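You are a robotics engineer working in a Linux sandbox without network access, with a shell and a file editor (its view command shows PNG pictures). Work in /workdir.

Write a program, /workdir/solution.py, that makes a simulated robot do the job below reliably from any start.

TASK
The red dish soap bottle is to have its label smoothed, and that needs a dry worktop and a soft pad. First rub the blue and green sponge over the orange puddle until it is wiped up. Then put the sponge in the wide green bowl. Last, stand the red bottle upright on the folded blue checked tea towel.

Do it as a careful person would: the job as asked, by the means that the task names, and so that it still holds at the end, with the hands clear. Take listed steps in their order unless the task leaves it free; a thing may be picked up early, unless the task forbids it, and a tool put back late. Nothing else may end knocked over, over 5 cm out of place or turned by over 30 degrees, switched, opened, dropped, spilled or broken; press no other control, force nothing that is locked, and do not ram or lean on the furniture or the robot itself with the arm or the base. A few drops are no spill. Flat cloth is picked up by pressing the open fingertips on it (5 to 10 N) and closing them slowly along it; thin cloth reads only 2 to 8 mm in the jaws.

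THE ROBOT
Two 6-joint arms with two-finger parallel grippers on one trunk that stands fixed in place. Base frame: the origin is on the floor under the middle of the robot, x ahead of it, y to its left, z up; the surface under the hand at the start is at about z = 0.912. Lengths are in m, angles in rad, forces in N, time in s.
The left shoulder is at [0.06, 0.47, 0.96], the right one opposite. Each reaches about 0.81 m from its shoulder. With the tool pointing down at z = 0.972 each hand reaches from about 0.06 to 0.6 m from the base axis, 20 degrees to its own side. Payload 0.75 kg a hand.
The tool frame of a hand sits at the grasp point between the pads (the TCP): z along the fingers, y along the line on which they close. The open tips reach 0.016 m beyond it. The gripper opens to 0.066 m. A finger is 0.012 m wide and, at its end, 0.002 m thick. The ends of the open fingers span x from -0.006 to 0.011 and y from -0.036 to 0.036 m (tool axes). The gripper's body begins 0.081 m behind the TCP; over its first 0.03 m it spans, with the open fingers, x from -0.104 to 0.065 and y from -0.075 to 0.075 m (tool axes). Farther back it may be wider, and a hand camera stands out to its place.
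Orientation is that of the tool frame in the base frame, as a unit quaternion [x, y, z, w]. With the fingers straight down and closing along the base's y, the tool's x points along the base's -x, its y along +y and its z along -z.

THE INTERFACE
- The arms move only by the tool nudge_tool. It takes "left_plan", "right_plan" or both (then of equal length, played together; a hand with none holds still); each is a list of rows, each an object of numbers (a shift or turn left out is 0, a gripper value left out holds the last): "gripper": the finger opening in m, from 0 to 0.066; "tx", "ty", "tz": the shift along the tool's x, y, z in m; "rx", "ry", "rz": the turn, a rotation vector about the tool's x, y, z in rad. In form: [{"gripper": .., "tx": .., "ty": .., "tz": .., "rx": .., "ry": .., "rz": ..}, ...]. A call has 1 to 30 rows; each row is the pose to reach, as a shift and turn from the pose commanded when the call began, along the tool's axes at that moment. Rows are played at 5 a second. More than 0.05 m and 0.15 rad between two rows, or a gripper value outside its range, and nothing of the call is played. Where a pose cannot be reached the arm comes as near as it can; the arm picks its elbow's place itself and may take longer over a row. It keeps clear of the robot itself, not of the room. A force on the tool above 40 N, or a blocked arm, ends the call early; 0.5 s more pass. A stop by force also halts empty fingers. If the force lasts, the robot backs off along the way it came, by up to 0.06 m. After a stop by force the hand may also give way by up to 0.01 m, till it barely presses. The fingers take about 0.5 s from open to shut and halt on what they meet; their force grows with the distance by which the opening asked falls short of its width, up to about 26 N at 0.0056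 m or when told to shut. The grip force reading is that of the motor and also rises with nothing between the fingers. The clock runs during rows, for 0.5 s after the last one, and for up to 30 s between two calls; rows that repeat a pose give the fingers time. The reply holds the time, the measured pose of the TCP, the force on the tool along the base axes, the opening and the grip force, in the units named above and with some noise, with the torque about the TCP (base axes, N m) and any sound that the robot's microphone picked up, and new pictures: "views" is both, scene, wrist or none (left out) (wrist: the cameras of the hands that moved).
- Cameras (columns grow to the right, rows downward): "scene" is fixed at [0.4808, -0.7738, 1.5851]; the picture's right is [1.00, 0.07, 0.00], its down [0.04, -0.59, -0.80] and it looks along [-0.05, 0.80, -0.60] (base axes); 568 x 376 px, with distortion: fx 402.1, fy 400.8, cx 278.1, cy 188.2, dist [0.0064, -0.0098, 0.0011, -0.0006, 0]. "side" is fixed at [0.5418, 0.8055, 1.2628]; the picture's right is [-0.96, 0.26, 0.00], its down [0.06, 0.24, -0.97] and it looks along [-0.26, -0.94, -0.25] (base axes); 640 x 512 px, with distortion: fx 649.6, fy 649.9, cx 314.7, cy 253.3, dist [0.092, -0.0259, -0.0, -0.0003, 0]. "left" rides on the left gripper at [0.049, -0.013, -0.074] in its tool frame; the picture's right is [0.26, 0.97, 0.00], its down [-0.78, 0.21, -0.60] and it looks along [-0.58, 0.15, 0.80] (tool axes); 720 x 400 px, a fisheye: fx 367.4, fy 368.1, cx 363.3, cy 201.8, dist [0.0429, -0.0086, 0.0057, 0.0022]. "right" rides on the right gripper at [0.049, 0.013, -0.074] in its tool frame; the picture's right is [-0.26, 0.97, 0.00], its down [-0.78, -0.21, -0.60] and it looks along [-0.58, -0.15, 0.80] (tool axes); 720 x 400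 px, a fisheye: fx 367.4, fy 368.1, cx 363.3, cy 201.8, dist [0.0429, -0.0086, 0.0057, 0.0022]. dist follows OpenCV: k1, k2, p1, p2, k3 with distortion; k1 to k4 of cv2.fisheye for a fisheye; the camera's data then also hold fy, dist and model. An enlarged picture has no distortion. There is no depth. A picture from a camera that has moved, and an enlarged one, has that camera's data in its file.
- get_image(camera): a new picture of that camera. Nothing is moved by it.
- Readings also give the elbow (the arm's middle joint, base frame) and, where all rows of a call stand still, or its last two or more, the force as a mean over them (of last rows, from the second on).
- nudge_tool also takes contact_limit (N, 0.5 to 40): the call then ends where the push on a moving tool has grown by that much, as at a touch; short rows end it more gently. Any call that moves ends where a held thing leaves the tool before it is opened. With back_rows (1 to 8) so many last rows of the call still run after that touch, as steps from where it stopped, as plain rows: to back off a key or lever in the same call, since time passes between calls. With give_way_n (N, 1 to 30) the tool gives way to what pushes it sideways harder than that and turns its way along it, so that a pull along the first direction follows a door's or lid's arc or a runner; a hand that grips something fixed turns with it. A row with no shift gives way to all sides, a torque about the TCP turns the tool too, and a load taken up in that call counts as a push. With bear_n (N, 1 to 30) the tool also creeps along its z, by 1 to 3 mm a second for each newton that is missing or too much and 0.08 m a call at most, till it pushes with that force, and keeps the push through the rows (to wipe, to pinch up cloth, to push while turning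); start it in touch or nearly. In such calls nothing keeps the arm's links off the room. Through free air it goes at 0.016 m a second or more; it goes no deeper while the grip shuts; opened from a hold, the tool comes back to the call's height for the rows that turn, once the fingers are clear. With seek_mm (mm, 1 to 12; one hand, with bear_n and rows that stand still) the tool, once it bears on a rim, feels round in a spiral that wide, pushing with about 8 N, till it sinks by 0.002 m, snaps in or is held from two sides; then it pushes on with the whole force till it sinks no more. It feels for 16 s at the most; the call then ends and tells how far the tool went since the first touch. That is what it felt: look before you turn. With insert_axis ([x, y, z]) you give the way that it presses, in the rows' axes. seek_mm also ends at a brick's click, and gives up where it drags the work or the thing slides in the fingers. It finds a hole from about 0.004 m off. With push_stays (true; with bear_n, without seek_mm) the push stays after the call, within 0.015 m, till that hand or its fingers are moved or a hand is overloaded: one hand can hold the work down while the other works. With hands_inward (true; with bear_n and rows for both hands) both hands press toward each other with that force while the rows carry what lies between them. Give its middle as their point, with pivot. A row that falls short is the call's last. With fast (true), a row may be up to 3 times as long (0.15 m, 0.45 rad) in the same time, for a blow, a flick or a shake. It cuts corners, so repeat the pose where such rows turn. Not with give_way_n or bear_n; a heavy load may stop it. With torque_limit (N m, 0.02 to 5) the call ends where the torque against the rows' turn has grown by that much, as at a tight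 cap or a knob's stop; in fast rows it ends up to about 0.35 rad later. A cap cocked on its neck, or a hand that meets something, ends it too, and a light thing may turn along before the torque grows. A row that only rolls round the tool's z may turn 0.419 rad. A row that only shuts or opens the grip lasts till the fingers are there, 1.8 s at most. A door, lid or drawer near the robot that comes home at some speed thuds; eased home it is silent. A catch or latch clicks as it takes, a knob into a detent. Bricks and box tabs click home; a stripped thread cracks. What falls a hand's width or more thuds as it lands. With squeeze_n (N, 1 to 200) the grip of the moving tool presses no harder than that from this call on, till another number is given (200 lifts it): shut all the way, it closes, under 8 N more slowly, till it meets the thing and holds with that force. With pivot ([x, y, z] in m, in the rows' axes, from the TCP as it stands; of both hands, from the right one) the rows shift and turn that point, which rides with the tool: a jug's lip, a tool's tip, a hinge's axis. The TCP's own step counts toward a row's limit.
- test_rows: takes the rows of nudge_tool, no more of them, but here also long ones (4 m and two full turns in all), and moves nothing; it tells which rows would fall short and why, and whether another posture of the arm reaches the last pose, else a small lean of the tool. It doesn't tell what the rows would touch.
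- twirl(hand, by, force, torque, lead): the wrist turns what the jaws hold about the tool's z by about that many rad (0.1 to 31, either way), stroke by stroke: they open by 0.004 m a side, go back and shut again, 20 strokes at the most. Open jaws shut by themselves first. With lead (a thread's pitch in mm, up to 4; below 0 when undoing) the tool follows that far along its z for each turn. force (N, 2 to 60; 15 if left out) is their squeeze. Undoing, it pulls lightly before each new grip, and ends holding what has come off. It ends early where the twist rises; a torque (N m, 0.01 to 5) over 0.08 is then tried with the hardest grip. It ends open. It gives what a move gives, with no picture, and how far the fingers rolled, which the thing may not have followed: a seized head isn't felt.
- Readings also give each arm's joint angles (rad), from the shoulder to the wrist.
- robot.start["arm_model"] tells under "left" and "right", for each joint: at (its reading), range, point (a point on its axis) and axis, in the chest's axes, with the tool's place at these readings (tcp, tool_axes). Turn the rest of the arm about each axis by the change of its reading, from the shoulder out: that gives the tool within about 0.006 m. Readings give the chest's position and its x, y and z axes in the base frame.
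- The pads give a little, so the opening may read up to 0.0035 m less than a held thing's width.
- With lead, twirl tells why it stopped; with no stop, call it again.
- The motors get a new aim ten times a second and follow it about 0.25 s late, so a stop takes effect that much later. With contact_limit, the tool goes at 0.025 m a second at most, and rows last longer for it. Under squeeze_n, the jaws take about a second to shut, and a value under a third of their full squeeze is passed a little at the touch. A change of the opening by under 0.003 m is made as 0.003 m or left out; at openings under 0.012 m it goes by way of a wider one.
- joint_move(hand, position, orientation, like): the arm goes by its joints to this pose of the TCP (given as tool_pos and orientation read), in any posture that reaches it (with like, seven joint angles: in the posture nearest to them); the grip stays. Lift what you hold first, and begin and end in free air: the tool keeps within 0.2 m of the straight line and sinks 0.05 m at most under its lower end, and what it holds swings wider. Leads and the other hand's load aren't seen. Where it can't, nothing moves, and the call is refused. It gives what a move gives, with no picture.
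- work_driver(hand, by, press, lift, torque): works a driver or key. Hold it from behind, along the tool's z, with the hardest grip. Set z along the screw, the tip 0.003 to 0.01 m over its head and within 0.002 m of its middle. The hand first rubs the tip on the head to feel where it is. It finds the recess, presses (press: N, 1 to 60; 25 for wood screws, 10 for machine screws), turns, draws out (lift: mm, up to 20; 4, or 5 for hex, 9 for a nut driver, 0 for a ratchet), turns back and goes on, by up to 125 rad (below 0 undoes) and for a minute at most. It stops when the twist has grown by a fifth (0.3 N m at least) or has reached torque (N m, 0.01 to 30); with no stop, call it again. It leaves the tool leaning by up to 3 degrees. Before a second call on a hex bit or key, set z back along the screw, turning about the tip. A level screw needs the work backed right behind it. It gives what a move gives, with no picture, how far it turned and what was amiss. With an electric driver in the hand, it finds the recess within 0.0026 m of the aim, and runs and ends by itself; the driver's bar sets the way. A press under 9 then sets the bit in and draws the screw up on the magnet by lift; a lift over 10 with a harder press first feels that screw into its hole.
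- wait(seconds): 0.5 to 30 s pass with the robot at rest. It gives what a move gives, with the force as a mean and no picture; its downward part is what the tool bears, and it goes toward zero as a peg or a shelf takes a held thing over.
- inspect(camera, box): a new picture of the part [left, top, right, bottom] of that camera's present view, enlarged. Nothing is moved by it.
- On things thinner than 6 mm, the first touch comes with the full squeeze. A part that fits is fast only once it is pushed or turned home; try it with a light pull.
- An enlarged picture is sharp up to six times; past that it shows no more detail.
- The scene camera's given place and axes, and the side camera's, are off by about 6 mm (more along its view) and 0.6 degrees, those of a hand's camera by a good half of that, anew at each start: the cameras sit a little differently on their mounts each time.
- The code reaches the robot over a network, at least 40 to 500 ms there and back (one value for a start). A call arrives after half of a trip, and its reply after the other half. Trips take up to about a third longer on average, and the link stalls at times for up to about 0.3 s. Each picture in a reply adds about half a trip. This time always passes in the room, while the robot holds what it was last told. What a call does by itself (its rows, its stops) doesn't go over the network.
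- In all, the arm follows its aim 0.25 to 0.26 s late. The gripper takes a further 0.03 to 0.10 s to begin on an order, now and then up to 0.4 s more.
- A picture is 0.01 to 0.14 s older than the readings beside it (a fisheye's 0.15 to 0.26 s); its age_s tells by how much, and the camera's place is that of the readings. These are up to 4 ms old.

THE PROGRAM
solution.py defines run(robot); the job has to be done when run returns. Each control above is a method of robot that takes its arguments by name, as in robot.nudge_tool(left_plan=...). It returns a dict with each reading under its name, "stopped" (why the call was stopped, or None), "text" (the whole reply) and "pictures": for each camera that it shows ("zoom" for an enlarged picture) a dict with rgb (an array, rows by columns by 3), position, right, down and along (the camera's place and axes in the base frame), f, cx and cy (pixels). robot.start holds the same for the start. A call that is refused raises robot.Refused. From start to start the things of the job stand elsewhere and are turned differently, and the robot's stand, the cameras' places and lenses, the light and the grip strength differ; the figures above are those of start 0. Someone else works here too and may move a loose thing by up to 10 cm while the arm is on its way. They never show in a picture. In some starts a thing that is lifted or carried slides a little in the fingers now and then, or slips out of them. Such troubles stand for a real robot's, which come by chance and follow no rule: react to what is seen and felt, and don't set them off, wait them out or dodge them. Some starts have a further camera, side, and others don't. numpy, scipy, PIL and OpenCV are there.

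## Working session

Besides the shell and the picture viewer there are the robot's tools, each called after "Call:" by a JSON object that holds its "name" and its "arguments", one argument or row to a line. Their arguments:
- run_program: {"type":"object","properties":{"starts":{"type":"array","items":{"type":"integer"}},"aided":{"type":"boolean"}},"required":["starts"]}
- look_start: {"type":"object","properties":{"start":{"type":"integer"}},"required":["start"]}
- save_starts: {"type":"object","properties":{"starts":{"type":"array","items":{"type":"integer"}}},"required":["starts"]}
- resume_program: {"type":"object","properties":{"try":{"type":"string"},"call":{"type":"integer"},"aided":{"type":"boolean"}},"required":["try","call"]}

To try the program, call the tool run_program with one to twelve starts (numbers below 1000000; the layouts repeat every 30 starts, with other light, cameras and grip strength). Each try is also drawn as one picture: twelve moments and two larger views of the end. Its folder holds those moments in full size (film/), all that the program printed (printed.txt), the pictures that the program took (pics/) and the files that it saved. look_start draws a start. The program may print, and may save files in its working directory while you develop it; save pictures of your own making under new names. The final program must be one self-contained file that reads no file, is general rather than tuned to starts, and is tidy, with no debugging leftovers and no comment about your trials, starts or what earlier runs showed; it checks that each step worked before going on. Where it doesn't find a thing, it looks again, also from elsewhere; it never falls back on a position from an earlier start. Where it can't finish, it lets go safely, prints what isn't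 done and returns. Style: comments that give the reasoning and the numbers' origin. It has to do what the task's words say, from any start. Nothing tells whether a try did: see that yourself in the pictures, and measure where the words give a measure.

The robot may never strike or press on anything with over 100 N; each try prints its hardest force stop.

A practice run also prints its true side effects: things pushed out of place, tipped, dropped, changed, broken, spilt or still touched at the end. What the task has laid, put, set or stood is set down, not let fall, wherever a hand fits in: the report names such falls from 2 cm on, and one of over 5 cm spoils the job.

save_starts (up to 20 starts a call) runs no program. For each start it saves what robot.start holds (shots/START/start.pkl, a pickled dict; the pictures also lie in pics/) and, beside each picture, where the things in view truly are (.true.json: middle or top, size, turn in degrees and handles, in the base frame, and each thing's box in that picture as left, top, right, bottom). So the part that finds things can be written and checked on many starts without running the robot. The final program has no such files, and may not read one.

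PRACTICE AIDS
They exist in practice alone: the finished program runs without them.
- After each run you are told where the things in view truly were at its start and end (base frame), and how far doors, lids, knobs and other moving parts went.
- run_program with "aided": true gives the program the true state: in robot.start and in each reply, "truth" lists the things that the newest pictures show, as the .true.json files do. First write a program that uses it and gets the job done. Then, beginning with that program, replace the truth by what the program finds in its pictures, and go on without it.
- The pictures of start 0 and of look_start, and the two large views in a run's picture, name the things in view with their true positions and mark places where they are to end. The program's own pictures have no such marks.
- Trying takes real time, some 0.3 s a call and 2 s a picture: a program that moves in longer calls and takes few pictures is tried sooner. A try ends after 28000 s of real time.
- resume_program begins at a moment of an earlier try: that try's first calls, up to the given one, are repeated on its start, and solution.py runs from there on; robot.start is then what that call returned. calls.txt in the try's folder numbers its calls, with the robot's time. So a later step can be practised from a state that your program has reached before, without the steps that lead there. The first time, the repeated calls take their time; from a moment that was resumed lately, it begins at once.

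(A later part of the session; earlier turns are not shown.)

```bash
cd /workdir && ls dev dev/src && cat dev/hauls.sh && dev/hauls.sh 047 | head -150
```

```text
dev:
b.png
b1.png
b2.png
build.sh
dbg_01_b.jpg
dbg_02_b.jpg
dbg_03_b.jpg
dbg_04_b.jpg
dbg_05_b.jpg
errs.py
exp1.py
exp10.py
exp2.py
exp3.py
exp4.py
exp5.py
exp6.py
exp7.py
exp8.py
exp9.py
exp_hold.py
final_v1.py
geo.py
hauls.sh
inject.py
kin.py
log.sh
mont.py
moved.py
only_bottle.py
picks.py
probe.py
s0.png
s1.png
s2.png
sheet.py
slipx.py
snap.py
src
src_ctx7a
src_v1
t1.py
t10.py
t11.py
t12.py
t13.py
t2.py
t20.py
t21.py
t22.py
t23.py
t24.py
t3.py
t4.py
t5.py
t6.py
t7.py
t8.py
t9.py
wedge.py
wedges.py
wrong_0.410.jpg
wrong_0.418.jpg
wrong_0.425.jpg
wrong_0.440.jpg
wrong_0.762.jpg
wrongcap.py

dev/src:
a_geometry.py
b_vision.py
c_arm.py
d_task.py
z_debug.py
#!/bin/bash
# tilt/foot/clear/true/slid/w per leg
for d in /workdir/runs/$1_start${2:-*}; do echo "== ${d##*/}"; grep -E '^(TRUTH|Setback|leave|Not)' $d/log.txt | sed -E 's/TRUTH //' | awk '/^haul/{ printf "%s/%s/%s/%s/%s/%s ", $8,$10,$12,$14,$16,$18; h=1; next} {if(h)print ""; h=0; print}' | cut -c1-${W:-330}; done
== 047_start1031
gripped [0.604, -0.078, 1.025] rel -50 tilt 0 foot 0 clear 0 true 0 slid 0 w 41.8 g 19.8 rim 17.0
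1/19/19/0/0/41.8 0/28/28/0/0/41.8 1/37/38/1/0/41.8 0/26/27/1/0/41.8 1/28/29/1/0/41.8 1/26/27/1/0/41.8 1/27/28/1/0/41.8 1/28/28/0/0/41.8 0/29/29/1/0/41.6 1/26/27/1/0/41.6 1/28/29/1/-1/41.6 0/26/27/0/-1/41.6 1/27/28/1/0/41.6 
down [0.494, 0.116, 1.028] rel -49 tilt 2 foot 2 clear 3 true 0 slid 0 w 41.6 g 19.7 rim 17.0
gripped [0.495, 0.115, 1.027] rel 42 tilt 2 foot 1 clear 0 true 0 slid 0 w 41.8 g 19.9 rim 16.0
2/29/29/-1/-1/41.8 2/25/24/0/-1/41.8 2/29/27/-1/0/41.8 2/29/28/0/-1/41.8 2/30/29/-1/-1/41.8 
down [0.521, 0.201, 1.028] rel 42 tilt 2 foot 2 clear 2 true 0 slid -1 w 41.8 g 19.4 rim 16.0
== 047_start271840
gripped [0.6, 0.044, 1.025] rel -37 tilt 0 foot 0 clear 0 true 0 slid 0 w 38.5 g 32.2 rim 20.5
3/-1/-3/31/34/26.8 
Setback: the bottle has slid in the fingers.
leave edge 0.0024083075823856507 [0.6004 0.0468 0.912 ]
down [0.605, 0.042, 1.025] rel -32 tilt 2 foot -1 clear -3 true 31 slid 34 w 26.6 g 33.3 rim 20.5
gripped [0.608, 0.038, 1.024] rel -31 tilt 0 foot 0 clear 0 true 0 slid 0 w 31.9 g 32.7 rim 8.5
0/27/26/-1/1/31.9 0/30/29/-1/1/31.9 0/20/21/0/0/31.9 1/32/32/-1/0/31.9 0/25/25/0/0/31.9 1/25/25/-1/1/31.9 1/31/29/-1/1/31.9 1/34/33/-1/1/31.9 1/30/29/-1/1/31.9 0/29/28/-1/1/31.9 0/29/28/-1/1/31.9 
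down [0.477, 0.16, 1.028] rel -31 tilt 1 foot 2 clear 1 true -2 slid 1 w 31.9 g 33.0 rim 8.5
gripped [0.478, 0.16, 1.027] rel 61 tilt 1 foot 2 clear 0 true 0 slid 0 w 44.0 g 32.3 rim 14.0
1/31/29/-1/-1/44.0 1/26/24/-1/0/44.0 2/32/30/-1/-1/44.0 1/31/29/0/0/44.0 1/31/29/0/0/44.0 
down [0.523, 0.25, 1.028] rel 61 tilt 2 foot 2 clear 1 true 0 slid 0 w 43.8 g 32.7 rim 14.0
== 047_start512346
gripped [0.638, 0.029, 1.025] rel 27 tilt 0 foot 0 clear 0 true 0 slid 0 w 34.3 g 31.2 rim 12.0
1/25/26/0/0/34.3 0/28/27/0/1/34.3 0/28/28/0/0/34.3 0/26/26/0/0/34.3 0/32/32/0/0/34.3 
down [0.587, -0.039, 1.025] rel 28 tilt 1 foot 0 clear 0 true 0 slid 0 w 34.3 g 30.8 rim 12.0
gripped [0.589, -0.04, 1.024] rel -56 tilt 0 foot 0 clear 0 true 0 slid 0 w 42.2 g 31.1 rim 18.5
0/25/24/0/0/42.2 6/-2/0/32/35/27.4 
Setback: the bottle has slid in the fingers.
leave edge 0.00897236939240209 [ 0.5858 -0.0161  0.912 ]
down [0.588, -0.025, 1.027] rel -57 tilt 6 foot -2 clear 0 true 32 slid 35 w 27.4 g 31.0 rim 18.5
gripped [0.596, -0.032, 1.025] rel -55 tilt 1 foot 0 clear 0 true 0 slid 0 w 41.3 g 30.7 rim 17.0
0/0/4/32/28/25.2 
Setback: the bottle has slid in the fingers.
leave edge 0.008207821498599433 [ 0.6093 -0.027   0.912 ]
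down [0.597, -0.032, 1.025] rel -53 tilt 1 foot 0 clear 4 true 32 slid 28 w 25.2 g 30.8 rim 17.0
gripped [0.598, -0.031, 1.024] rel -53 tilt 0 foot 0 clear 0 true 0 slid 0 w 42.0 g 30.8 rim 17.5
0/0/2/34/33/25.7 
Setback: the bottle has slid in the fingers.
leave edge 0.008156656078778522 [ 0.6104 -0.0247  0.912 ]
down [0.6, -0.029, 1.025] rel -51 tilt 1 foot 0 clear 3 true 35 slid 33 w 25.7 g 31.3 rim 17.5
gripped [0.602, -0.028, 1.024] rel -52 tilt 0 foot 0 clear 0 true 0 slid 0 w 42.5 g 30.5 rim 20.0
0/27/27/-1/0/42.5 0/28/28/0/0/42.5 
down [0.6, -0.014, 1.025] rel -52 tilt 1 foot 0 clear 1 true 0 slid 0 w 42.5 g 30.8 rim 20.0
gripped [0.601, -0.013, 1.025] rel 31 tilt 0 foot 0 clear 0 true 0 slid 0 w 38.4 g 30.9 rim 18.0
1/23/23/0/0/38.4 0/30/30/0/0/38.4 0/22/22/0/1/38.4 1/35/34/0/1/38.4 0/25/25/0/1/38.4 
down [0.589, -0.032, 1.026] rel 30 tilt 2 foot 0 clear 1 true 0 slid 1 w 38.4 g 31.1 rim 18.0
gripped [0.591, -0.033, 1.025] rel -54 tilt 1 foot 0 clear 0 true 0 slid 0 w 41.5 g 31.3 rim 18.5
1/30/30/0/0/41.5 1/25/26/1/0/41.5 1/28/28/0/0/41.5 0/29/29/0/0/41.5 
down [0.551, 0.024, 1.025] rel -53 tilt 2 foot -1 clear 0 true 0 slid 0 w 41.5 g 31.5 rim 18.5
gripped [0.554, 0.025, 1.025] rel 35 tilt 0 foot 0 clear 0 true 0 slid 0 w 40.3 g 31.0 rim 17.5
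0/21/21/0/0/40.1 1/29/30/0/0/39.8 0/25/26/1/1/39.8 1/29/30/1/1/39.6 1/29/29/1/1/39.6 1/26/26/1/1/39.6 1/28/30/2/1/39.6 1/27/28/2/1/39.6 1/28/30/2/0/39.6 1/26/28/2/0/39.6 2/23/27/4/2/37.2 2/26/30/5/2/37.2 
down [0.534, 0.256, 1.028] rel 31 tilt 4 foot 1 clear 6 true 5 slid 2 w 37.2 g 30.9 rim 17.5
== 047_start544
gripped [0.563, -0.024, 1.024] rel 61 tilt 0 foot 0 clear 0 true 0 slid 0 w 34.3 g 32.7 rim 5.5
Setback: the fingers missed the bottle's shoulder.
gripped [0.563, -0.024, 1.024] rel 61 tilt 0 foot 0 clear 0 true 0 slid 0 w 41.7 g 33.0 rim 18.0
0/20/19/-1/0/41.7 0/28/28/0/0/41.7 1/35/37/0/-1/41.7 0/25/27/0/-1/41.7 1/28/29/0/0/41.7 1/27/28/0/0/41.7 0/28/29/0/-1/41.7 1/26/27/0/-1/41.7 0/27/28/0/-1/41.7 1/25/26/0/0/41.7 0/29/30/1/0/41.7 1/25/27/1/0/41.7 
down [0.441, 0.154, 1.028] rel 61 tilt 2 foot 2 clear 4 true 0 slid 0 w 41.7 g 32.5 rim 18.0
gripped [0.442, 0.159, 1.027] rel -23 tilt 1 foot 2 clear 0 true 0 slid 0 w 33.1 g 32.7 rim 7.5
1/3/3/32/31/28.9 
Setback: the bottle has slid in the fingers.
leave edge 0.008682203556232787 [0.4376 0.1576 0.912 ]
down [0.442, 0.162, 1.027] rel -21 tilt 1 foot 2 clear 9 true 40 slid 31 w 16.8 g 33.0 rim 7.5
gripped [0.442, 0.162, 1.027] rel -24 tilt 0 foot 2 clear 0 true 0 slid 0 w 35.5 g 32.9 rim 13.0
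1/34/31/-1/1/35.5 1/27/25/0/0/35.5 0/31/28/0/0/35.5 1/31/29/0/1/35.5 0/31/29/0/0/35.5 
down [0.464, 0.253, 1.029] rel -23 tilt 1 foot 3 clear 2 true 0 slid 0 w 35.5 g 32.8 rim 13.0
== 047_start602
gripped [0.526, 0.047, 1.025] rel -31 tilt 0 foot 0 clear 0 true 0 slid 0 w 30.6 g 25.3 rim 2.0
Setback: the fingers missed the bottle's shoulder.
gripped [0.525, 0.047, 1.025] rel -29 tilt 0 foot 0 clear 0 true 0 slid 0 w 36.6 g 24.8 rim 14.0
2/20/21/1/1/35.6 2/27/28/0/1/35.6 2/26/28/1/1/35.5 2/27/29/1/1/35.5 2/28/30/1/1/35.5 2/26/28/2/1/35.5 3/26/28/1/1/35.5 2/28/30/1/1/35.5 3/26/29/1/1/35.5 0/3/8/32/27/25.9 
Setback: the bottle has slid in the fingers.
leave edge 0.002907430189399654 [0.4627 0.2072 0.912 ]
down [0.453, 0.225, 1.027] rel -13 tilt 2 foot 2 clear 8 true 33 slid 27 w 25.9 g 25.7 rim 14.0
gripped [0.455, 0.223, 1.027] rel -13 tilt 0 foot 3 clear 0 true 0 slid 0 w 32.2 g 24.5 rim 10.5
1/34/33/-1/-2/31.8 1/27/27/0/-2/31.7 1/30/31/0/-2/31.7 1/28/28/0/-2/31.7 1/29/29/0/-2/31.7 
down [0.419, 0.3, 1.028] rel -12 tilt 1 foot 2 clear 3 true 0 slid -2 w 31.7 g 23.3 rim 10.5
== 047_start636
gripped [0.638, 0.029, 1.025] rel 27 tilt 0 foot 0 clear 0 true 0 slid 0 w 33.6 g 23.2 rim 10.0
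1/26/27/1/0/33.4 0/29/29/1/0/33.4 
down [0.63, 0.012, 1.025] rel 27 tilt 1 foot 0 clear 1 true 1 slid 0 w 33.4 g 22.7 rim 10.0
gripped [0.632, 0.012, 1.025] rel 26 tilt 0 foot 0 clear 0 true 0 slid 0 w 37.6 g 23.5 rim 17.5
6/22/27/3/1/34.4 6/24/29/3/1/34.2 6/19/24/3/1/34.0 6/22/27/3/1/34.0 
down [0.592, -0.04, 1.027] rel 19 tilt 6 foot -2 clear 3 true 2 slid 1 w 34.0 g 22.7 rim 17.5
gripped [0.605, -0.035, 1.024] rel -68 tilt 0 foot 0 clear 0 true 0 slid 0 w 44.3 g 23.1 rim 18.0
0/7/9/20/19/27.7 
Setback: the bottle has slid in the fingers.
leave edge 0.007720212065103345 [ 0.61   -0.0239  0.912 ]
down [0.611, -0.031, 1.025] rel -63 tilt 2 foot 0 clear 3 true 20 slid 19 w 27.7 g 23.2 rim 18.0
gripped [0.613, -0.029, 1.025] rel 19 tilt 0 foot 0 clear 0 true 0 slid 0 w 35.3 g 22.5 rim 18.5
1/1/4/23/21/25.8 
Setback: the bottle has slid in the fingers.
leave edge 0.003946496326677159 [ 0.6177 -0.012   0.912 ]
down [0.616, -0.027, 1.025] rel 16 tilt 1 foot 0 clear 3 true 24 slid 21 w 25.8 g 22.9 rim 18.5
gripped [0.618, -0.027, 1.024] rel -65 tilt 0 foot 0 clear 0 true 0 slid 0 w 44.3 g 22.6 rim 19.5
1/12/13/12/14/33.4 1/0/4/46/43/25.1 
Setback: the bottle has slid in the fingers.
leave edge 0.009430680501257175 [ 0.6227 -0.0164  0.912 ]
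down [0.624, -0.026, 1.025] rel -59 tilt 1 foot 0 clear 4 true 46 slid 43 w 25.1 g 22.9 rim 19.5
gripped [0.625, -0.027, 1.025] rel -59 tilt 0 foot 0 clear 0 true 0 slid 0 w 44.5 g 23.2 rim 21.5
1/28/28/1/1/44.3 1/28/29/0/1/44.3 1/23/23/1/1/44.3 1/31/30/0/1/44.3 1/32/32/0/1/44.3 1/27/27/1/1/44.3 1/29/28/0/1/44.3 1/28/27/0/1/44.3 1/30/30/0/1/44.3 1/28/26/-1/1/44.3 1/29/28/0/1/44.3 1/29/28/0/1/44.3 
down [0.477, 0.15, 1.028] rel -59 tilt 1 foot 2 clear 2 true 0 slid 1 w 44.1 g 22.7 rim 21.5
gripped [0.48, 0.151, 1.027] rel 35 tilt 0 foot 2 clear 0 true 0 slid 0 w 38.0 g 23.3 rim 15.5
2/2/0/35/36/27.9 
Setback: the bottle has slid in the fingers.
leave edge 0.010489112408876197 [0.4834 0.1599 0.912 ]
down [0.479, 0.156, 1.028] rel 30 tilt 3 foot 2 clear -1 true 34 slid 36 w 27.9 g 23.6 rim 15.5
gripped [0.48, 0.157, 1.028] rel 30 tilt 3 foot 1 clear 0 true 0 slid 0 w 36.7 g 23.1 rim 14.0
4/30/30/1/1/35.5 4/25/24/1/1/35.5 4/30/29/1/1/35.5 5/24/25/5/5/32.7 5/25/27/8/6/30.2 5/24/26/10/8/29.1 
down [0.532, 0.262, 1.029] rel 16 tilt 6 foot 0 clear 3 true 10 slid 8 w 29.1 g 19.8 rim 14.0
== 047_start640
gripped [0.601, 0.043, 1.025] rel -38 tilt 0 foot 0 clear 0 true 0 slid 0 w 40.0 g 32.4 rim 19.0
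3/-1/-1/31/32/27.0 
Setback: the bottle has slid in the fingers.
leave edge 0.003538366122550047 [0.5999 0.0486 0.912 ]
down [0.606, 0.041, 1.025] rel -34 tilt 2 foot -1 clear -1 true 31 slid 32 w 27.0 g 33.3 rim 19.0
gripped [0.608, 0.038, 1.025] rel -33 tilt 0 foot 0 clear 0 true 0 slid 0 w 39.6 g 32.5 rim 20.5
1/29/30/1/0/39.2 4/-1/-3/30/35/28.4 
Setback: the bottle has slid in the fingers.
leave edge 0.02247049944068009 [0.607  0.0439 0.912 ]
4/32/29/31/35/28.4 4/30/28/31/35/28.4 
down [0.619, 0.04, 1.026] rel -30 tilt 4 foot -1 clear -3 true 30 slid 35 w 28.4 g 33.0 rim 20.5
gripped [0.624, 0.034, 1.025] rel 50 tilt 0 foot 0 clear 0 true 0 slid 0 w 42.8 g 33.3 rim 15.0
0/27/27/0/-1/42.8 0/30/30/1/-1/42.8 1/24/24/1/0/42.8 1/30/31/1/0/42.8 
down [0.581, -0.027, 1.025] rel 51 tilt 1 foot 0 clear 1 true 1 slid 0 w 42.5 g 32.8 rim 15.0
gripped [0.583, -0.028, 1.025] rel -33 tilt 0 foot 0 clear 0 true 0 slid 0 w 38.2 g 32.9 rim 16.5
1/27/27/0/0/38.2 0/28/28/0/0/38.2 0/24/25/0/-1/38.2 1/29/30/0/-1/38.2 
down [0.54, 0.028, 1.025] rel -33 tilt 2 foot -1 clear 2 true 1 slid -1 w 38.2 g 32.8 rim 16.5
gripped [0.543, 0.03, 1.025] rel 55 tilt 0 foot 0 clear 0 true 0 slid 0 w 44.6 g 32.7 rim 14.5
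1/21/21/0/0/44.6 0/30/29/0/0/44.6 0/25/26/0/0/44.6 0/29/29/1/0/44.6 0/29/29/0/0/44.6 1/28/28/0/0/44.6 0/29/29/0/0/44.6 0/29/29/0/0/44.6 0/29/29/0/0/44.6 0/28/28/0/0/44.6 0/31/31/0/0/44.6 0/27/27/0/0/44.6 
down [0.523, 0.252, 1.028] rel 56 tilt 2 foot 2 clear 3 true 0 slid 0 w 44.6 g 33.1 rim 14.5
== 047_start648
gripped [0.589, 0.045, 1.025] rel -2 tilt 0 foot 0 clear 0 true 0 slid 0 w 31.5 g 32.8 rim 15.0
1/7/9/19/17/26.2 
Setback: the bottle has slid in the fingers.
leave edge 0.004736880286764267 [0.5867 0.0436 0.912 ]
down [0.593, 0.045, 1.026] rel -2 tilt 1 foot 1 clear 4 true 19 slid 17 w 26.2 g 32.6 rim 15.0
gripped [0.595, 0.045, 1.025] rel -2 tilt 0 foot 0 clear 0 true 0 slid 0 w 32.1 g 33.3 rim 17.0
0/28/28/0/0/32.1 0/27/27/1/0/32.1 1/32/33/1/0/32.1 
down [0.573, 0.073, 1.025] rel -2 tilt 2 foot 0 clear 1 true 1 slid 0 w 32.1 g 33.0 rim 17.0
gripped [0.576, 0.075, 1.025] rel 82 tilt 0 foot 0 clear 0 true 0 slid 0 w 44.9 g 32.6 rim 15.5
1/23/24/0/-1/44.9 0/26/27/0/-1/44.9 1/27/27/0/0/44.9 1/29/30/0/-1/44.9 1/28/28/0/-1/44.9 0/28/29/0/-1/44.9 1/29/31/0/-1/44.9 0/27/27/0/0/44.9 1/29/29/0/0/44.9 1/28/28/0/0/44.9 1/29/29/1/0/44.9 
down [0.521, 0.303, 1.028] rel 83 tilt 2 foot 3 clear 4 true 1 slid 0 w 44.9 g 33.2 rim 15.5
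```

```bash
cd /workdir && cat dev/src/d_task.py
```

```text
# ---------------------------------------------------------------------------------------------
# Room to move
# ---------------------------------------------------------------------------------------------
OPEN_HAND = hand_points(OPEN)


def cylinder_gap(points, place, radius, height):
    side = np.linalg.norm(points[..., :2] - place[:2], axis=-1) - radius
    above = points[..., 2] - TABLE - height
    return np.where((side > 0) & (above > 0), np.hypot(side, above), np.maximum(side, above)).min(axis=-1)


def bowl_gap(points, bowl):
    return cylinder_gap(points, bowl.place, BOWL_R, BOWL_H)


def bottle_gap(points, bottle):
    """The bottle counts as round and as wide as its broad side, however it is turned."""
    radius = np.interp(points[..., 2] - TABLE, BOTTLE[:, 0], BOTTLE[:, 1])
    return cylinder_gap(points, bottle.place, np.maximum(radius, CAP_R), BOTTLE_H)


def towel_depth(towel, points):
    """How far points lie inside the towel's outline."""
    local = (points - towel.place) @ towel.axes
    return rectangle_depth(TOWEL_L, TOWEL_W)(local[..., 0], local[..., 1])


def placed(points, poses):
    """Points given in tool axes, at each of the poses."""
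    return np.array([position + points @ axes.T for position, axes in poses])


# ---------------------------------------------------------------------------------------------
# The job
# ---------------------------------------------------------------------------------------------
class Setback(Exception):
    """A step went wrong in a way that looking afresh and beginning it again may mend."""


class Grasp(NamedTuple):
    """From which end the hand comes, which finger leads, its tilt, and how far off centre it grips."""
    flip: float
    side: int
    tilt: float
    along: float


class Job:
    # Leaning the fingers forward lengthens the reach and takes the hand's mount away from the
    # bottle. Much more would bring the camera, which is under them, down on the bowl's rim.
    SPONGE_TILT = np.radians(28)
    # The fingertips' height as they hold the sponge; their lower corners are 3 mm lower still.
    TIP_HEIGHT = 0.013
    # In line with its arm, as it works, the hand lies this much under its reading. Turned across
    # to pick the sponge up it errs by 5 mm more or less, so heights aren't taken over from there.
    SAG = 0.003
    # The open fingers are only 3 mm wider than the sponge, and the hand is good to 2 mm a side.
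    # So one finger leads, comes down with room to spare and shoves the sponge sideways a little;
    # that leaves the whole play to the other finger. Stages, as `sponge_pose` takes them:
    HOVER = [(0.006, 0.12, 0.26), (0.006, 0.07, 0.26), (0.006, 0.041, 0.26)]
    ENTRY = [(0.006, 0.022, 0.26), (-0.004, 0.022, 0.26), (-0.011, 0.021, 0.0), (-0.012, TIP_HEIGHT, 0.0)]
    # The sponge is soft: 2 cm of squeeze give about 5 N, ample for its weight and the rubbing.
    # Empty fingers read 1 N at most.
    SPONGE_GRIP, SPONGE_FELT = 0.038, 2.0
    # The bottle is held with level fingers, which keeps the elbow well bent: near full stretch the
    # joints' friction reads as 40 N. Tilted up a little, the wrist never has to be straight.
    CAP_AIM, CAP_TILT = (CAP_LOW + CAP_HIGH) / 2, np.radians(92)
    # Its shoulder is 48 mm wide at this height, which leaves the open fingers 9 mm a side, and
    # there are 6 cm of bottle above their lower edge. A slip takes 45 mm of that: the fall, and
    # the rise of the relieved arm. So it lands still held, unless it had slid by 15 mm before.
    BOTTLE_HOLD, BOTTLE_SLIDE = 0.176, 0.015
    # How near to the shoulder a level hand can come, and between which distances it can work.
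    LEVEL_NEAREST, CAP_NEAREST, CAP_REACH = 0.29, 0.35, 0.76
    # With the bottle 0.68 m out the shoulder's motor still raises the arm; at 0.70 m it stalls.
    STRONG = 0.675
    # Up to this tilt the wrist is bent downward wherever the hand is.
    STEEP = np.radians(55)
    # Loads travel low, so that a slip is no great fall. The bottle has to pass the towel's fold.
    SPONGE_LIFT, BOTTLE_LIFT = 0.018, TOWEL_FOLD + 0.012

    def __init__(self, robot):
        self.robot = robot
        self.arms = {side: Arm(robot, side) for side in ("left", "right")}
        self.left, self.right = self.arms["left"], self.arms["right"]
        self.fixed = [name for name in ("scene", "side") if name in robot.start["pictures"]]
        # By how much each camera's given place has to be shifted to agree with the right hand.
        self.shift = {}
        self.bowl = self.bottle = self.puddle = self.towel = None
        # Which arm holds something, what it is, and its points in tool axes.
        self.holder = self.held = self.load = None
        # The hand's tilts and heights at which sponge and bottle were taken off the worktop.
        self.sponge_tilt = self.sponge_height = self.bottle_axes = self.bottle_height = None
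        # For the held bottle: the hand's error, the ends of its way, and how far it has slid.
        self.hand_error = self.way = self.rim = self.slid = None
        self.strong = self.STRONG

    # ----- Looking -----------------------------------------------------------------------------
    def view(self, camera, past_bottle=True):
        """A new picture, with the arms, what they hold and the bottle marked as in its way."""
        picture = self.robot.get_image(camera=camera)["pictures"][camera]
        own = self.arms.get(camera)
        position, axes = own.camera_pose() if own else View.given_pose(picture)
        view = View(picture, (position + self.shift.get(camera, 0.0), axes))
        for arm in self.arms.values():
            view.screens += arm.bodies()[:2] if arm is own else arm.bodies()
        if self.held == "sponge" or (self.held and past_bottle):
            view.screens.append(self.holder.put(self.load))
        if self.bottle and past_bottle and self.held != "bottle":
            view.screens.append(self.bottle.put(BOTTLE_BODY))
        return view

    def free_arms(self):
        return [arm for arm in self.arms.values() if arm is not self.holder]

    def locate(self, name, finder, sure):
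        """Find a thing with the fixed cameras, else with the free hands, else from other places.

        The first sighting whose fit reaches `sure` is taken, or else the best one. A camera that
        has been matched to the hand is good to 2 cm, so beside it the others count less.
        """
        best, most = None, 0.0
        for swing in (None, 0.0, -0.45, 0.45):
            if swing is not None:
                for arm in self.free_arms():
                    self.stand_back(arm, swing)
            for camera in self.fixed + [arm.side for arm in self.free_arms()]:
                thing = finder(self.view(camera, past_bottle=name != "bottle"))
                tell(f'{name} by {camera}', thing)  #D
                if thing is None:
                    continue
                if camera in self.shift:
                    thing.error = 0.02
                worth = thing.fit * (0.6 if self.shift and camera not in self.shift else 1.0)
                if worth >= sure:
                    return thing
                if worth > most:
                    best, most = thing, worth
            if best and (swing is not None or most > 0.7 * sure):
                return best
        raise Setback(f"the {name} is nowhere to be seen")

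    # In full view the bowl fits to 0.9 or more, the bottle and the towel to about 0.7. An arm in
    # front of these two lowers the fit by a third but hardly shifts the place.
    def locate_bowl(self):
        self.bowl = self.locate("bowl", find_bowl, 0.7)

    def locate_bottle(self):
        self.bottle = self.locate("bottle", find_bottle, 0.5)

    def locate_towel(self):
        self.towel = self.locate("towel", find_towel, 0.42)

    # ----- Moving ------------------------------------------------------------------------------
    def gaps(self, arm, poses, ignore=()):
        """How near the hand and its load come to the bowl and the bottle, at each pose."""
        points = placed(np.vstack([OPEN_HAND, self.load]) if arm is self.holder else OPEN_HAND, poses)
        gaps = np.ones(len(poses))
        if self.bowl and "bowl" not in ignore:
            gaps = np.minimum(gaps, bowl_gap(points, self.bowl))
        if self.bottle and "bottle" not in ignore and not (self.held == "bottle" and arm is self.holder):
            gaps = np.minimum(gaps, bottle_gap(points, self.bottle))
        return gaps

    def drive(self, arm, poses, **options):
        """Run through poses; a stop by force and a lost load are setbacks."""
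        for _ in range(12):
            why, poses = arm.follow(poses, **options)
            if arm is self.holder and not self.still_held():
                name, self.holder, self.held = self.held, None, None
                raise Setback(f"the {name} slipped out of the fingers")
            if why is None:
                return
            if "left the tool" not in why:
                raise Setback(f"the {arm.side} arm was stopped ({why})")
            # The load only shifted in the fingers: go on.
            poses = arm.through(poses[:1], 0.015) + poses[1:]
            options.pop("hold", None)
        raise Setback(f"the {arm.side} arm keeps stopping")

    def move(self, arm, position, axes=None, step=0.025, within=None):
        """Go straight to a pose and come to rest; correct a miss of more than `within` m."""
        axes = arm.axes if axes is None else axes
        for _ in range(3):
            self.drive(arm, arm.through([(position, axes)], step), hold=2)
            if within is None or np.linalg.norm(arm.position - position) < within:
                return

    def travel(self, arm, position, axes, step=0.03, within=None):
        """Go to a pose by the lowest way that keeps 3 cm from bowl and bottle."""
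        start, goal = (arm.position, arm.axes), (position, axes)
        halfway = arm.axes @ from_vector(to_vector(arm.axes.T @ axes) / 2)
        middle = (arm.position + position) / 2
        routes = [[goal]]
        routes += [[(middle - back * level(arm.heading_to(middle)), halfway), goal] for back in (0.05, 0.1, 0.15)]
        for height in np.maximum(max(arm.position[2], position[2]) - TABLE, [0.0, 0.1, 0.2, 0.28]):
            routes.append([(at_height(arm.position, height), arm.axes), (at_height(position, height), axes), goal])
        wanted = min(0.03, self.gaps(arm, [start, goal]).min() - 0.003)
        best, most = None, -np.inf
        for route in routes:
            poses = arm.through(route, step)
            gap = self.gaps(arm, poses).min() - (not all(arm.reaches(*pose, spare=-0.007) for pose in poses))
            if gap > most:
                best, most = poses, gap
            if gap >= wanted:
                break
        print(f'  travel {arm.side} route {len(route)} gap {most:.3f} wanted {wanted:.3f}') if most < 0.03 or len(route) > 1 else 0  #D
        self.drive(arm, best, hold=2)
        if within and np.linalg.norm(arm.position - position) > within:
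            self.move(arm, position, axes, within=within)

    def stand_back(self, arm, swing=0.0):
        """Out of the way and above the bottle, facing the puddle or else the shared worktop."""
        heading = arm.heading_to(self.puddle.place if self.puddle else np.array([0.4, 0.0, TABLE])) + swing
        position, axes = at_height(arm.shoulder + 0.3 * level(heading), 0.25), tool_axes(heading, 0.15)
        if np.linalg.norm(arm.position - position) > 0.015:
            self.travel(arm, position, axes)

    def still_held(self):
        """Empty fingers close up and go slack."""
        if self.held == "bottle":
            return self.holder.opening > NOZZLE_R
        return self.holder.squeeze > self.SPONGE_FELT

    def release(self, arm):
        """Open, and draw the fingers back."""
        self.holder = self.held = None
        arm.band = arm.FREE
        arm.grip(OPEN)
        if arm.is_level():
            # Up beside the cap there is more room. The hand sags by up to 4 cm in a swing, which
            # would wedge it on the bottle's shoulder, so it backs off first.
            self.move(arm, arm.position + (self.CAP_AIM - self.BOTTLE_HOLD) * UP, step=0.008)
            radius, heading = arm.polar(arm.position)
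            back = np.clip(radius - self.LEVEL_NEAREST, 0.0, 0.10)
            self.move(arm, arm.position - back * level(heading) + 0.01 * UP, step=0.012)
            arm.swing(arm.position + 0.03 * UP, tool_axes(heading, self.STEEP))
        else:
            self.move(arm, arm.position + 0.07 * unit(-arm.axes[:, 2] + 0.2 * UP), step=0.012)

    def recover(self):
        """After a setback: put down what is held, and get both hands out of the way."""
        if self.held == "sponge":
            if apart(self.right.position, self.bowl.place) < BOWL_R + SPONGE_L / 2:
                clear = at_height(self.puddle.place, self.sponge_height + self.SPONGE_LIFT)
                self.travel(self.right, clear, self.right.axes)
            self.put_down_sponge(0.0)
        if self.held == "bottle":
            with suppress(Setback):
                self.leave_edge(self.holder)
        if self.held == "bottle":
            self.put_down_bottle(self.holder)
        for arm in self.arms.values():
            if arm.opening < OPEN - 0.004 or arm.is_level():
                self.release(arm)
        self.bottle = find_bottle(self.view(self.fixed[0], past_bottle=False)) or self.bottle
        for arm in self.arms.values():
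            self.stand_back(arm)

    def attempt(self, step, tries=12):
        """Do a step, afresh after each setback. A load may slip several times running."""
        for k in range(tries):
            try:
                if k:
                    self.recover()
                return step()
            except (Setback, self.robot.Refused) as error:
                print(f"Setback: {error}.")
        raise Setback(f"{tries} attempts failed")

    # ----- The survey --------------------------------------------------------------------------
    def survey(self):
        """Find the puddle, and make it the landmark by which the cameras agree with the hand.

        From afar a camera is wrong by up to 4 cm; the hand's, from close by, by under 1 cm.
        """
        for arm in self.arms.values():
            self.stand_back(arm)
        self.shift = {}
        self.locate_bottle()
        self.locate_bowl()
        rough = self.locate("puddle", find_puddle, 0.9)
        views = {camera: self.view(camera, past_bottle=False) for camera in self.fixed}
        self.puddle, heading = rough, self.right.heading_to(rough.place)
        # From these places the puddle shows between the picture's upper edge and the fingertips.
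        for back, height in ((0.085, 0.11), (0.085, 0.11), (0.14, 0.17)):
            position = at_height(self.puddle.place, height) - back * level(heading)
            self.travel(self.right, position, tool_axes(heading, self.SPONGE_TILT))
< truncated lines 291-533 >
...=lambda option: option[0] / 0.005 + option[1] / np.radians(3)):
            position = at_height(self.bowl.place, self.sponge_height + BOWL_FLOOR) - short * level(heading)
            axes = tool_axes(heading, self.sponge_tilt + more)
            if arm.reaches(position + 0.03 * UP, axes):
                return position + lift * UP, axes
        raise Setback("the bowl is out of reach")

    def stow_sponge(self):
        arm = self.right
        self.locate_bowl()
        if self.held != "sponge":
            if self.sponge_in_bowl():
                return
            self.pick_sponge()
        self.locate_bottle()
        # With 1.5 cm to spare over the rim, the sponge clears the bowl even if that is moved meanwhile.
        over = BOWL_H + 0.015
        self.move(arm, at_height(arm.position, self.sponge_height + over), step=0.012, within=0.006)
        for _ in range(3):
            aimed = self.bowl
            position, axes = self.bowl_pose(over - BOWL_FLOOR)
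            self.travel(arm, position - 0.04 * level(arm.heading_to(position)), axes, step=0.015)
            self.locate_bowl()
            if apart(aimed.place, self.bowl.place) < 0.015:
                break
        self.view('right')  #D
        self.move(arm, *self.bowl_pose(0.02), step=0.012, within=0.008)
        self.view('right')  #D
        self.put_down_sponge(BOWL_FLOOR)
        self.stand_back(arm)
        self.locate_bowl()
        if not self.sponge_in_bowl():
            raise Setback("the sponge isn't in the bowl")

    # ----- The bottle --------------------------------------------------------------------------
    def carry_costs(self, arm, starts, goals):
        """For each start and goal, what it costs the arm to carry the bottle so: 1, and the risks."""
        ends = starts[:, None] - arm.shoulder, goals[None] - arm.shoulder
        r0, r1 = (np.hypot(end[..., 0], end[..., 1]) for end in ends)
        a0, a1 = (np.arctan2(end[..., 1], end[..., 0]) for end in ends)
        inward = r1 < r0 - Plan.CELL
        bowl = self.bowl.place - arm.shoulder
        arc = [(r0 + share * (r1 - r0), a0 + share * (a1 - a0)) for share in np.linspace(0, 1, 7)]
        gaps = np.array([np.hypot(r * np.cos(a) - bowl[0], r * np.sin(a) - bowl[1]) for r, a in arc])
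        gaps -= BOWL_R + BOTTLE[0, 1]
        # What is to spare of the reach, of the shoulder's strength, and of the room beside the
        # bowl (1 cm, unless it stood nearer). The last 3.5 cm of each cost up to half a carry more.
        spare = np.array([self.CAP_REACH - np.maximum(r0, r1), np.where(inward, self.strong - r0, 1.0),
                          gaps.min(axis=0) - np.minimum(0.01, gaps[0] - 0.002)])
        cost = 1 + np.linalg.norm(ends[1] - ends[0], axis=2) + 0.5 * np.maximum(1 - spare / 0.035, 0).sum(axis=0)
        return np.where((spare.min(axis=0) < 0) | (r1 < self.CAP_NEAREST), np.inf, cost)

    def plan_carry(self, arms, start):
        """Which of the arms takes the bottle, and whither: to the towel's middle, or on its way.

        Far out, an arm can swing the bottle round and push it farther, but not draw it in. The
        shoulders are so far apart that one arm's swing brings it nearer to the other's.
        """
        # Between bottle, towel, puddle and bowl there is worktop, and nothing else on it. The
        # foot has to stand wholly on the towel or wholly beside it, with 2.5 cm for errors.
        corners = np.array([thing.place[:2] for thing in (self.bottle, self.towel, self.puddle, self.bowl)])
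        grid = box(Plan.X[::2], Plan.Y[::2], [TABLE])
        depth = towel_depth(self.towel, grid) / (BOTTLE[0, 1] + 0.025)
        between = beyond_hull(hull_of(corners), grid[:, :2]) < 0.015
        places = np.vstack([self.towel.place, grid[(depth > 1) | (between & (depth < -1))]])
        onward = np.minimum(*(self.carry_costs(arm, places, places) for arm in self.arms.values()))
        remaining = np.r_[0.0, np.full(len(places) - 1, np.inf)]
        for _ in range(3):
            remaining = np.minimum(remaining, (onward + remaining).min(axis=1))
        totals = np.vstack([self.carry_costs(arm, at_height(start, 0)[None], places) + remaining for arm in arms])
        if not np.isfinite(totals.min()):
            raise Setback("the bottle can't be brought to the towel")
        which, place = np.unravel_index(totals.argmin(), totals.shape)
        print('plan', arms[which].side, start[:2], '->', places[place][:2], f'{totals.min():.2f} r {apart(start, arms[which].shoulder):.3f} -> {apart(places[place], arms[which].shoulder):.3f}')  #D
        return arms[which], places[place]

    def cap_pose(self, arm, bottle, back):
        """The hand's pose `back` m short of the cap, square to the bottle."""
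        cap = bottle.put(self.CAP_AIM * UP)
        radius, heading = arm.polar(cap)
        back = min(back, radius - self.LEVEL_NEAREST)
        axes = from_vector([*bottle.lean, 0.0]) @ tool_axes(heading, self.CAP_TILT)
        # The bottle's axis comes 3 mm deeper than the TCP, well clear of the fingers' ends.
        return cap + (0.003 - back) * level(heading), axes

    def sight_cap(self, arm, bottle, search=False):
        """The bottle by the hand's camera, starting from where it is thought to be."""
        view = self.view(arm.side, past_bottle=False)
        guesses = [bottle, find_bottle(view, np.linspace(-0.02, 0.02, 5)) if search else None]
        # With its posture, the hand's error changes by up to 6 degrees: 2 cm at the cap.
        shifts = sorted(box([-0.012, 0, 0.012], np.linspace(-0.024, 0.024, 5), [0]), key=np.linalg.norm)[1:]
        guesses += [Thing(bottle.place + arm.axes @ shift, bottle.yaw, lean=bottle.lean) for shift in shifts]
        best = None
        for guess in filter(None, guesses):
            found = refine_bottle(view, guess)
            best = found if best is None or found.fit > best.fit else best
            if best.fit > 0.65:
                break
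        tell('cap', best); show('bottle', view, [best.put(p) for p in BOTTLE_PIECES])  #D
        # Against a bright wall the white cap has no edge, which halves the fit.
        if best.fit < 0.4 or apart(best.put(CAP_LOW * UP), self.bottle.place) > 0.06:
            raise Setback("the bottle isn't where it was")
        return best

    def face_bottle(self, arm):
        """Bring the hand before the bottle, far enough off to search for it."""
        position, _ = self.cap_pose(arm, self.bottle, 0.15)
        self.travel(arm, position, tool_axes(arm.heading_to(position), self.STEEP))
        return self.sight_cap(arm, self.bottle, search=True)

    def pick_bottle(self, arm):
        """Aim at the cap, and take the bottle below it: there it fits the jaws however it is turned."""
        bottle = self.face_bottle(arm)
        # Hand and fixed camera mostly agree within 2 cm. If not, the bottle may have been moved,
        # and the fixed camera needs the arm out of its way to tell.
        if apart(bottle.put(CAP_LOW * UP), self.bottle.place) > 0.022:
            self.stand_back(arm)
            self.locate_bottle()
            bottle = self.face_bottle(arm)
        arm.swing(*self.cap_pose(arm, bottle, 0.13))
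        for back in (0.09, 0.04, 0.0, 0.0, 0.0, 0.0, 0.0):
            self.move(arm, *self.cap_pose(arm, bottle, back), step=0.015)
            bottle = self.sight_cap(arm, bottle)
            position, axes = self.cap_pose(arm, bottle, back)
            miss = position - arm.position
            print(f'   back {back} miss {(miss @ axes * 1000).round(1)}')  #D
            if back == 0 and max(abs(miss @ axes[:, :2])) < 0.002 and np.linalg.norm(miss) < 0.005:
                break
        self.move(arm, position + bottle.axes @ UP * (self.BOTTLE_HOLD - self.CAP_AIM), axes, step=0.008)
        arm.grip(0.0)
        self.rim, self.slid = self.sight_rim(arm), 0.0
        print('gripped', self.rim); truth(self, arm, 'gripped')  #D
        if arm.opening < 1.5 * CAP_R or abs(self.rim - (CAP_LOW - self.BOTTLE_HOLD)) > 0.012:
            raise Setback("the fingers missed the bottle's shoulder")
        # A level hand's reading is up to 3 cm off, and the way is planned in the cameras' terms.
        self.hand_error = arm.polar(arm.position) - arm.polar(self.bottle.place)
        print('cap error', self.hand_error)  #D
        self.holder, self.held, self.way = arm, "bottle", [self.bottle.place] * 2
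        self.load = (bottle.put(BOTTLE_BODY) - arm.position) @ arm.axes
        self.bottle_height = arm.position[2] - TABLE
        self.bottle_axes = turn("z", -arm.heading_to(arm.position)) @ arm.axes

    def sight_rim(self, arm):
        """How far over the TCP the held bottle's red ends at the near rim of its cap."""
        view = self.view(arm.side, past_bottle=False)
        heights = np.arange(-0.035, 0.04, 0.0005)
        points = arm.put(box(-heights, np.linspace(-0.006, 0.006, 7), [-CAP_R - 0.003]))
        red = view.read(view.red, view.project(points).reshape(len(heights), -1, 2)).mean(axis=1) > 0.4
        return heights[red].max(initial=heights[0])

    def held_at(self, arm):
        """The held bottle's distance and heading from the shoulder, as the fixed cameras would see it."""
        return arm.polar(arm.position) - self.hand_error

    def clearance(self, arm):
        """How high the held bottle's foot is over the ground that it was taken from."""
        return arm.position[2] - TABLE - self.bottle_height - self.slid

    def haul(self, arm, radius, heading, lift):
        """Take the bottle along an arc round the shoulder, on which no joint has to turn back."""
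        start, end = np.r_[self.held_at(arm), self.clearance(arm)], np.array([radius, heading, lift])
        # Rows of 14 mm along the worktop, or 7 mm up or down.
        count = 1 + int(np.linalg.norm((end - start) * [1, radius, 2]) / 0.014)
        poses = []
        for radius, heading, lift in np.linspace(start, end, count + 1)[1:] + np.r_[self.hand_error, 0.0]:
            position = at_height(arm.shoulder + radius * level(heading), self.bottle_height + self.slid + lift)
            axes = turn("z", heading) @ self.bottle_axes
            poses.append((arm.by_elbow(position, axes) if start[0] > self.strong else position, axes))
        self.drive(arm, poses, hold=2)

    def carry_bottle(self, arm, goal, slide=BOTTLE_SLIDE):
        """Lift the bottle and carry it in short legs, while it slides by no more than `slide` m.

        If it slips, it lands with its top still between the fingers, and no call stops for that.
        Dragged on like this, it topples after 4 cm (10 degrees), so a leg is 2.5 cm at most.
        """
        start, end = self.held_at(arm), arm.polar(goal)
        self.way = [at_height(arm.shoulder + start[0] * level(start[1]), 0), goal]
        arm.band = arm.LADEN
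        self.drive(arm, [(arm.position, arm.axes)], hold=1)
        if end[0] < start[0] - 0.01 and self.clearance(arm) < 0.01:
            # Rising at this slant is the shoulder's work alone, and so shows whether it is up to it.
            start[0] -= 0.35 * self.BOTTLE_LIFT
        length = np.linalg.norm((end - start) * [1, max(start[0], end[0])])
        for point in np.linspace(start, end, 2 + int(length / 0.025)):
            for _ in range(3):
                self.haul(arm, *point, self.BOTTLE_LIFT)
                sag = self.BOTTLE_LIFT - self.clearance(arm)
                self.slid = self.rim - self.sight_rim(arm)
                truth(self, arm, 'haul')  #D
                if self.slid > slide:
                    raise Setback("the bottle has slid in the fingers")
                if abs(self.BOTTLE_LIFT - self.clearance(arm)) < 0.005:
                    break
            if sag > 0.01:
                self.strong = min(self.strong, self.held_at(arm)[0] - 0.015)
                raise Setback("the arm can't bear the bottle so far out")

    def leave_edge(self, arm):
        """On the towel's edge the bottle would topple: go on or back till its foot is 2 cm clear."""
        way = np.linspace(*map(arm.polar, self.way), 60)
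        places = np.array([at_height(arm.shoulder + radius * level(heading), 0) for radius, heading in way])
        clear = abs(towel_depth(self.towel, places)) > BOTTLE[0, 1] + 0.02
        clear[[0, -1]] = True
        distances = np.linalg.norm((way - self.held_at(arm)) * [1, way[0, 0]], axis=1)
        nearest = np.where(clear, distances, np.inf).argmin()
        print('leave edge', distances[nearest], places[nearest])  #D
        if distances[nearest] > 0.015:
            self.carry_bottle(arm, places[nearest], slide=np.inf)

    def put_down_bottle(self, arm):
        """Lower the bottle till the hand bears on it with 5 N, and let go."""
        if self.clearance(arm) > 0.016:
            self.haul(arm, *self.held_at(arm), 0.013)
        for _ in range(3):
            self.drive(arm, [(arm.position, arm.axes)], hold=9, bear_n=5, insert_axis=(-UP @ arm.axes).tolist())
            if self.clearance(arm) < TOWEL_H + 0.005:
                break
        truth(self, arm, 'down')  #D
        self.bottle = Thing(at_height(arm.position, 0))
        self.release(arm)

    def stand_bottle(self):
        for _ in range(6):
            self.locate_bottle()
            self.locate_towel()
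            # So near the middle, the foot is 2.5 cm or more from any edge.
            if apart(self.bottle.place, self.towel.place) < TOWEL_W / 2 - BOTTLE[0, 1] - 0.025:
                return
            self.locate_bowl()
            arm, _ = self.plan_carry([self.left, self.right], self.bottle.place)
            self.pick_bottle(arm)
            place = self.bottle.place
            for _ in range(3):
                _, place = self.plan_carry([arm], place)
                self.carry_bottle(arm, place)
                # The towel may have been moved meanwhile.
                aimed = self.towel
                self.locate_towel()
                if apart(aimed.place, self.towel.place) < max(aimed.error, self.towel.error):
                    break
            self.put_down_bottle(arm)
            self.stand_back(arm)
        raise Setback("the bottle doesn't stand on the towel")


def run(robot):
    job = Job(robot)
    steps = {"finding the puddle": job.survey, "wiping up the puddle": job.wipe,
             "putting the sponge in the bowl": job.stow_sponge, "standing the bottle on the towel": job.stand_bottle}
    for name in list(steps):
        print('=====', name)  #D
        try:
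            job.attempt(steps[name])
            del steps[name]
        except Setback as error:
            try:
                job.recover()
            except (Setback, robot.Refused) as further:
                print(f"The hands couldn't be cleared: {further}.")
            print(f"Not done ({error}): {'; '.join(steps)}.")
            return
    print("Done: the puddle is wiped up, the sponge is in the bowl, and the bottle stands on the towel.")
```

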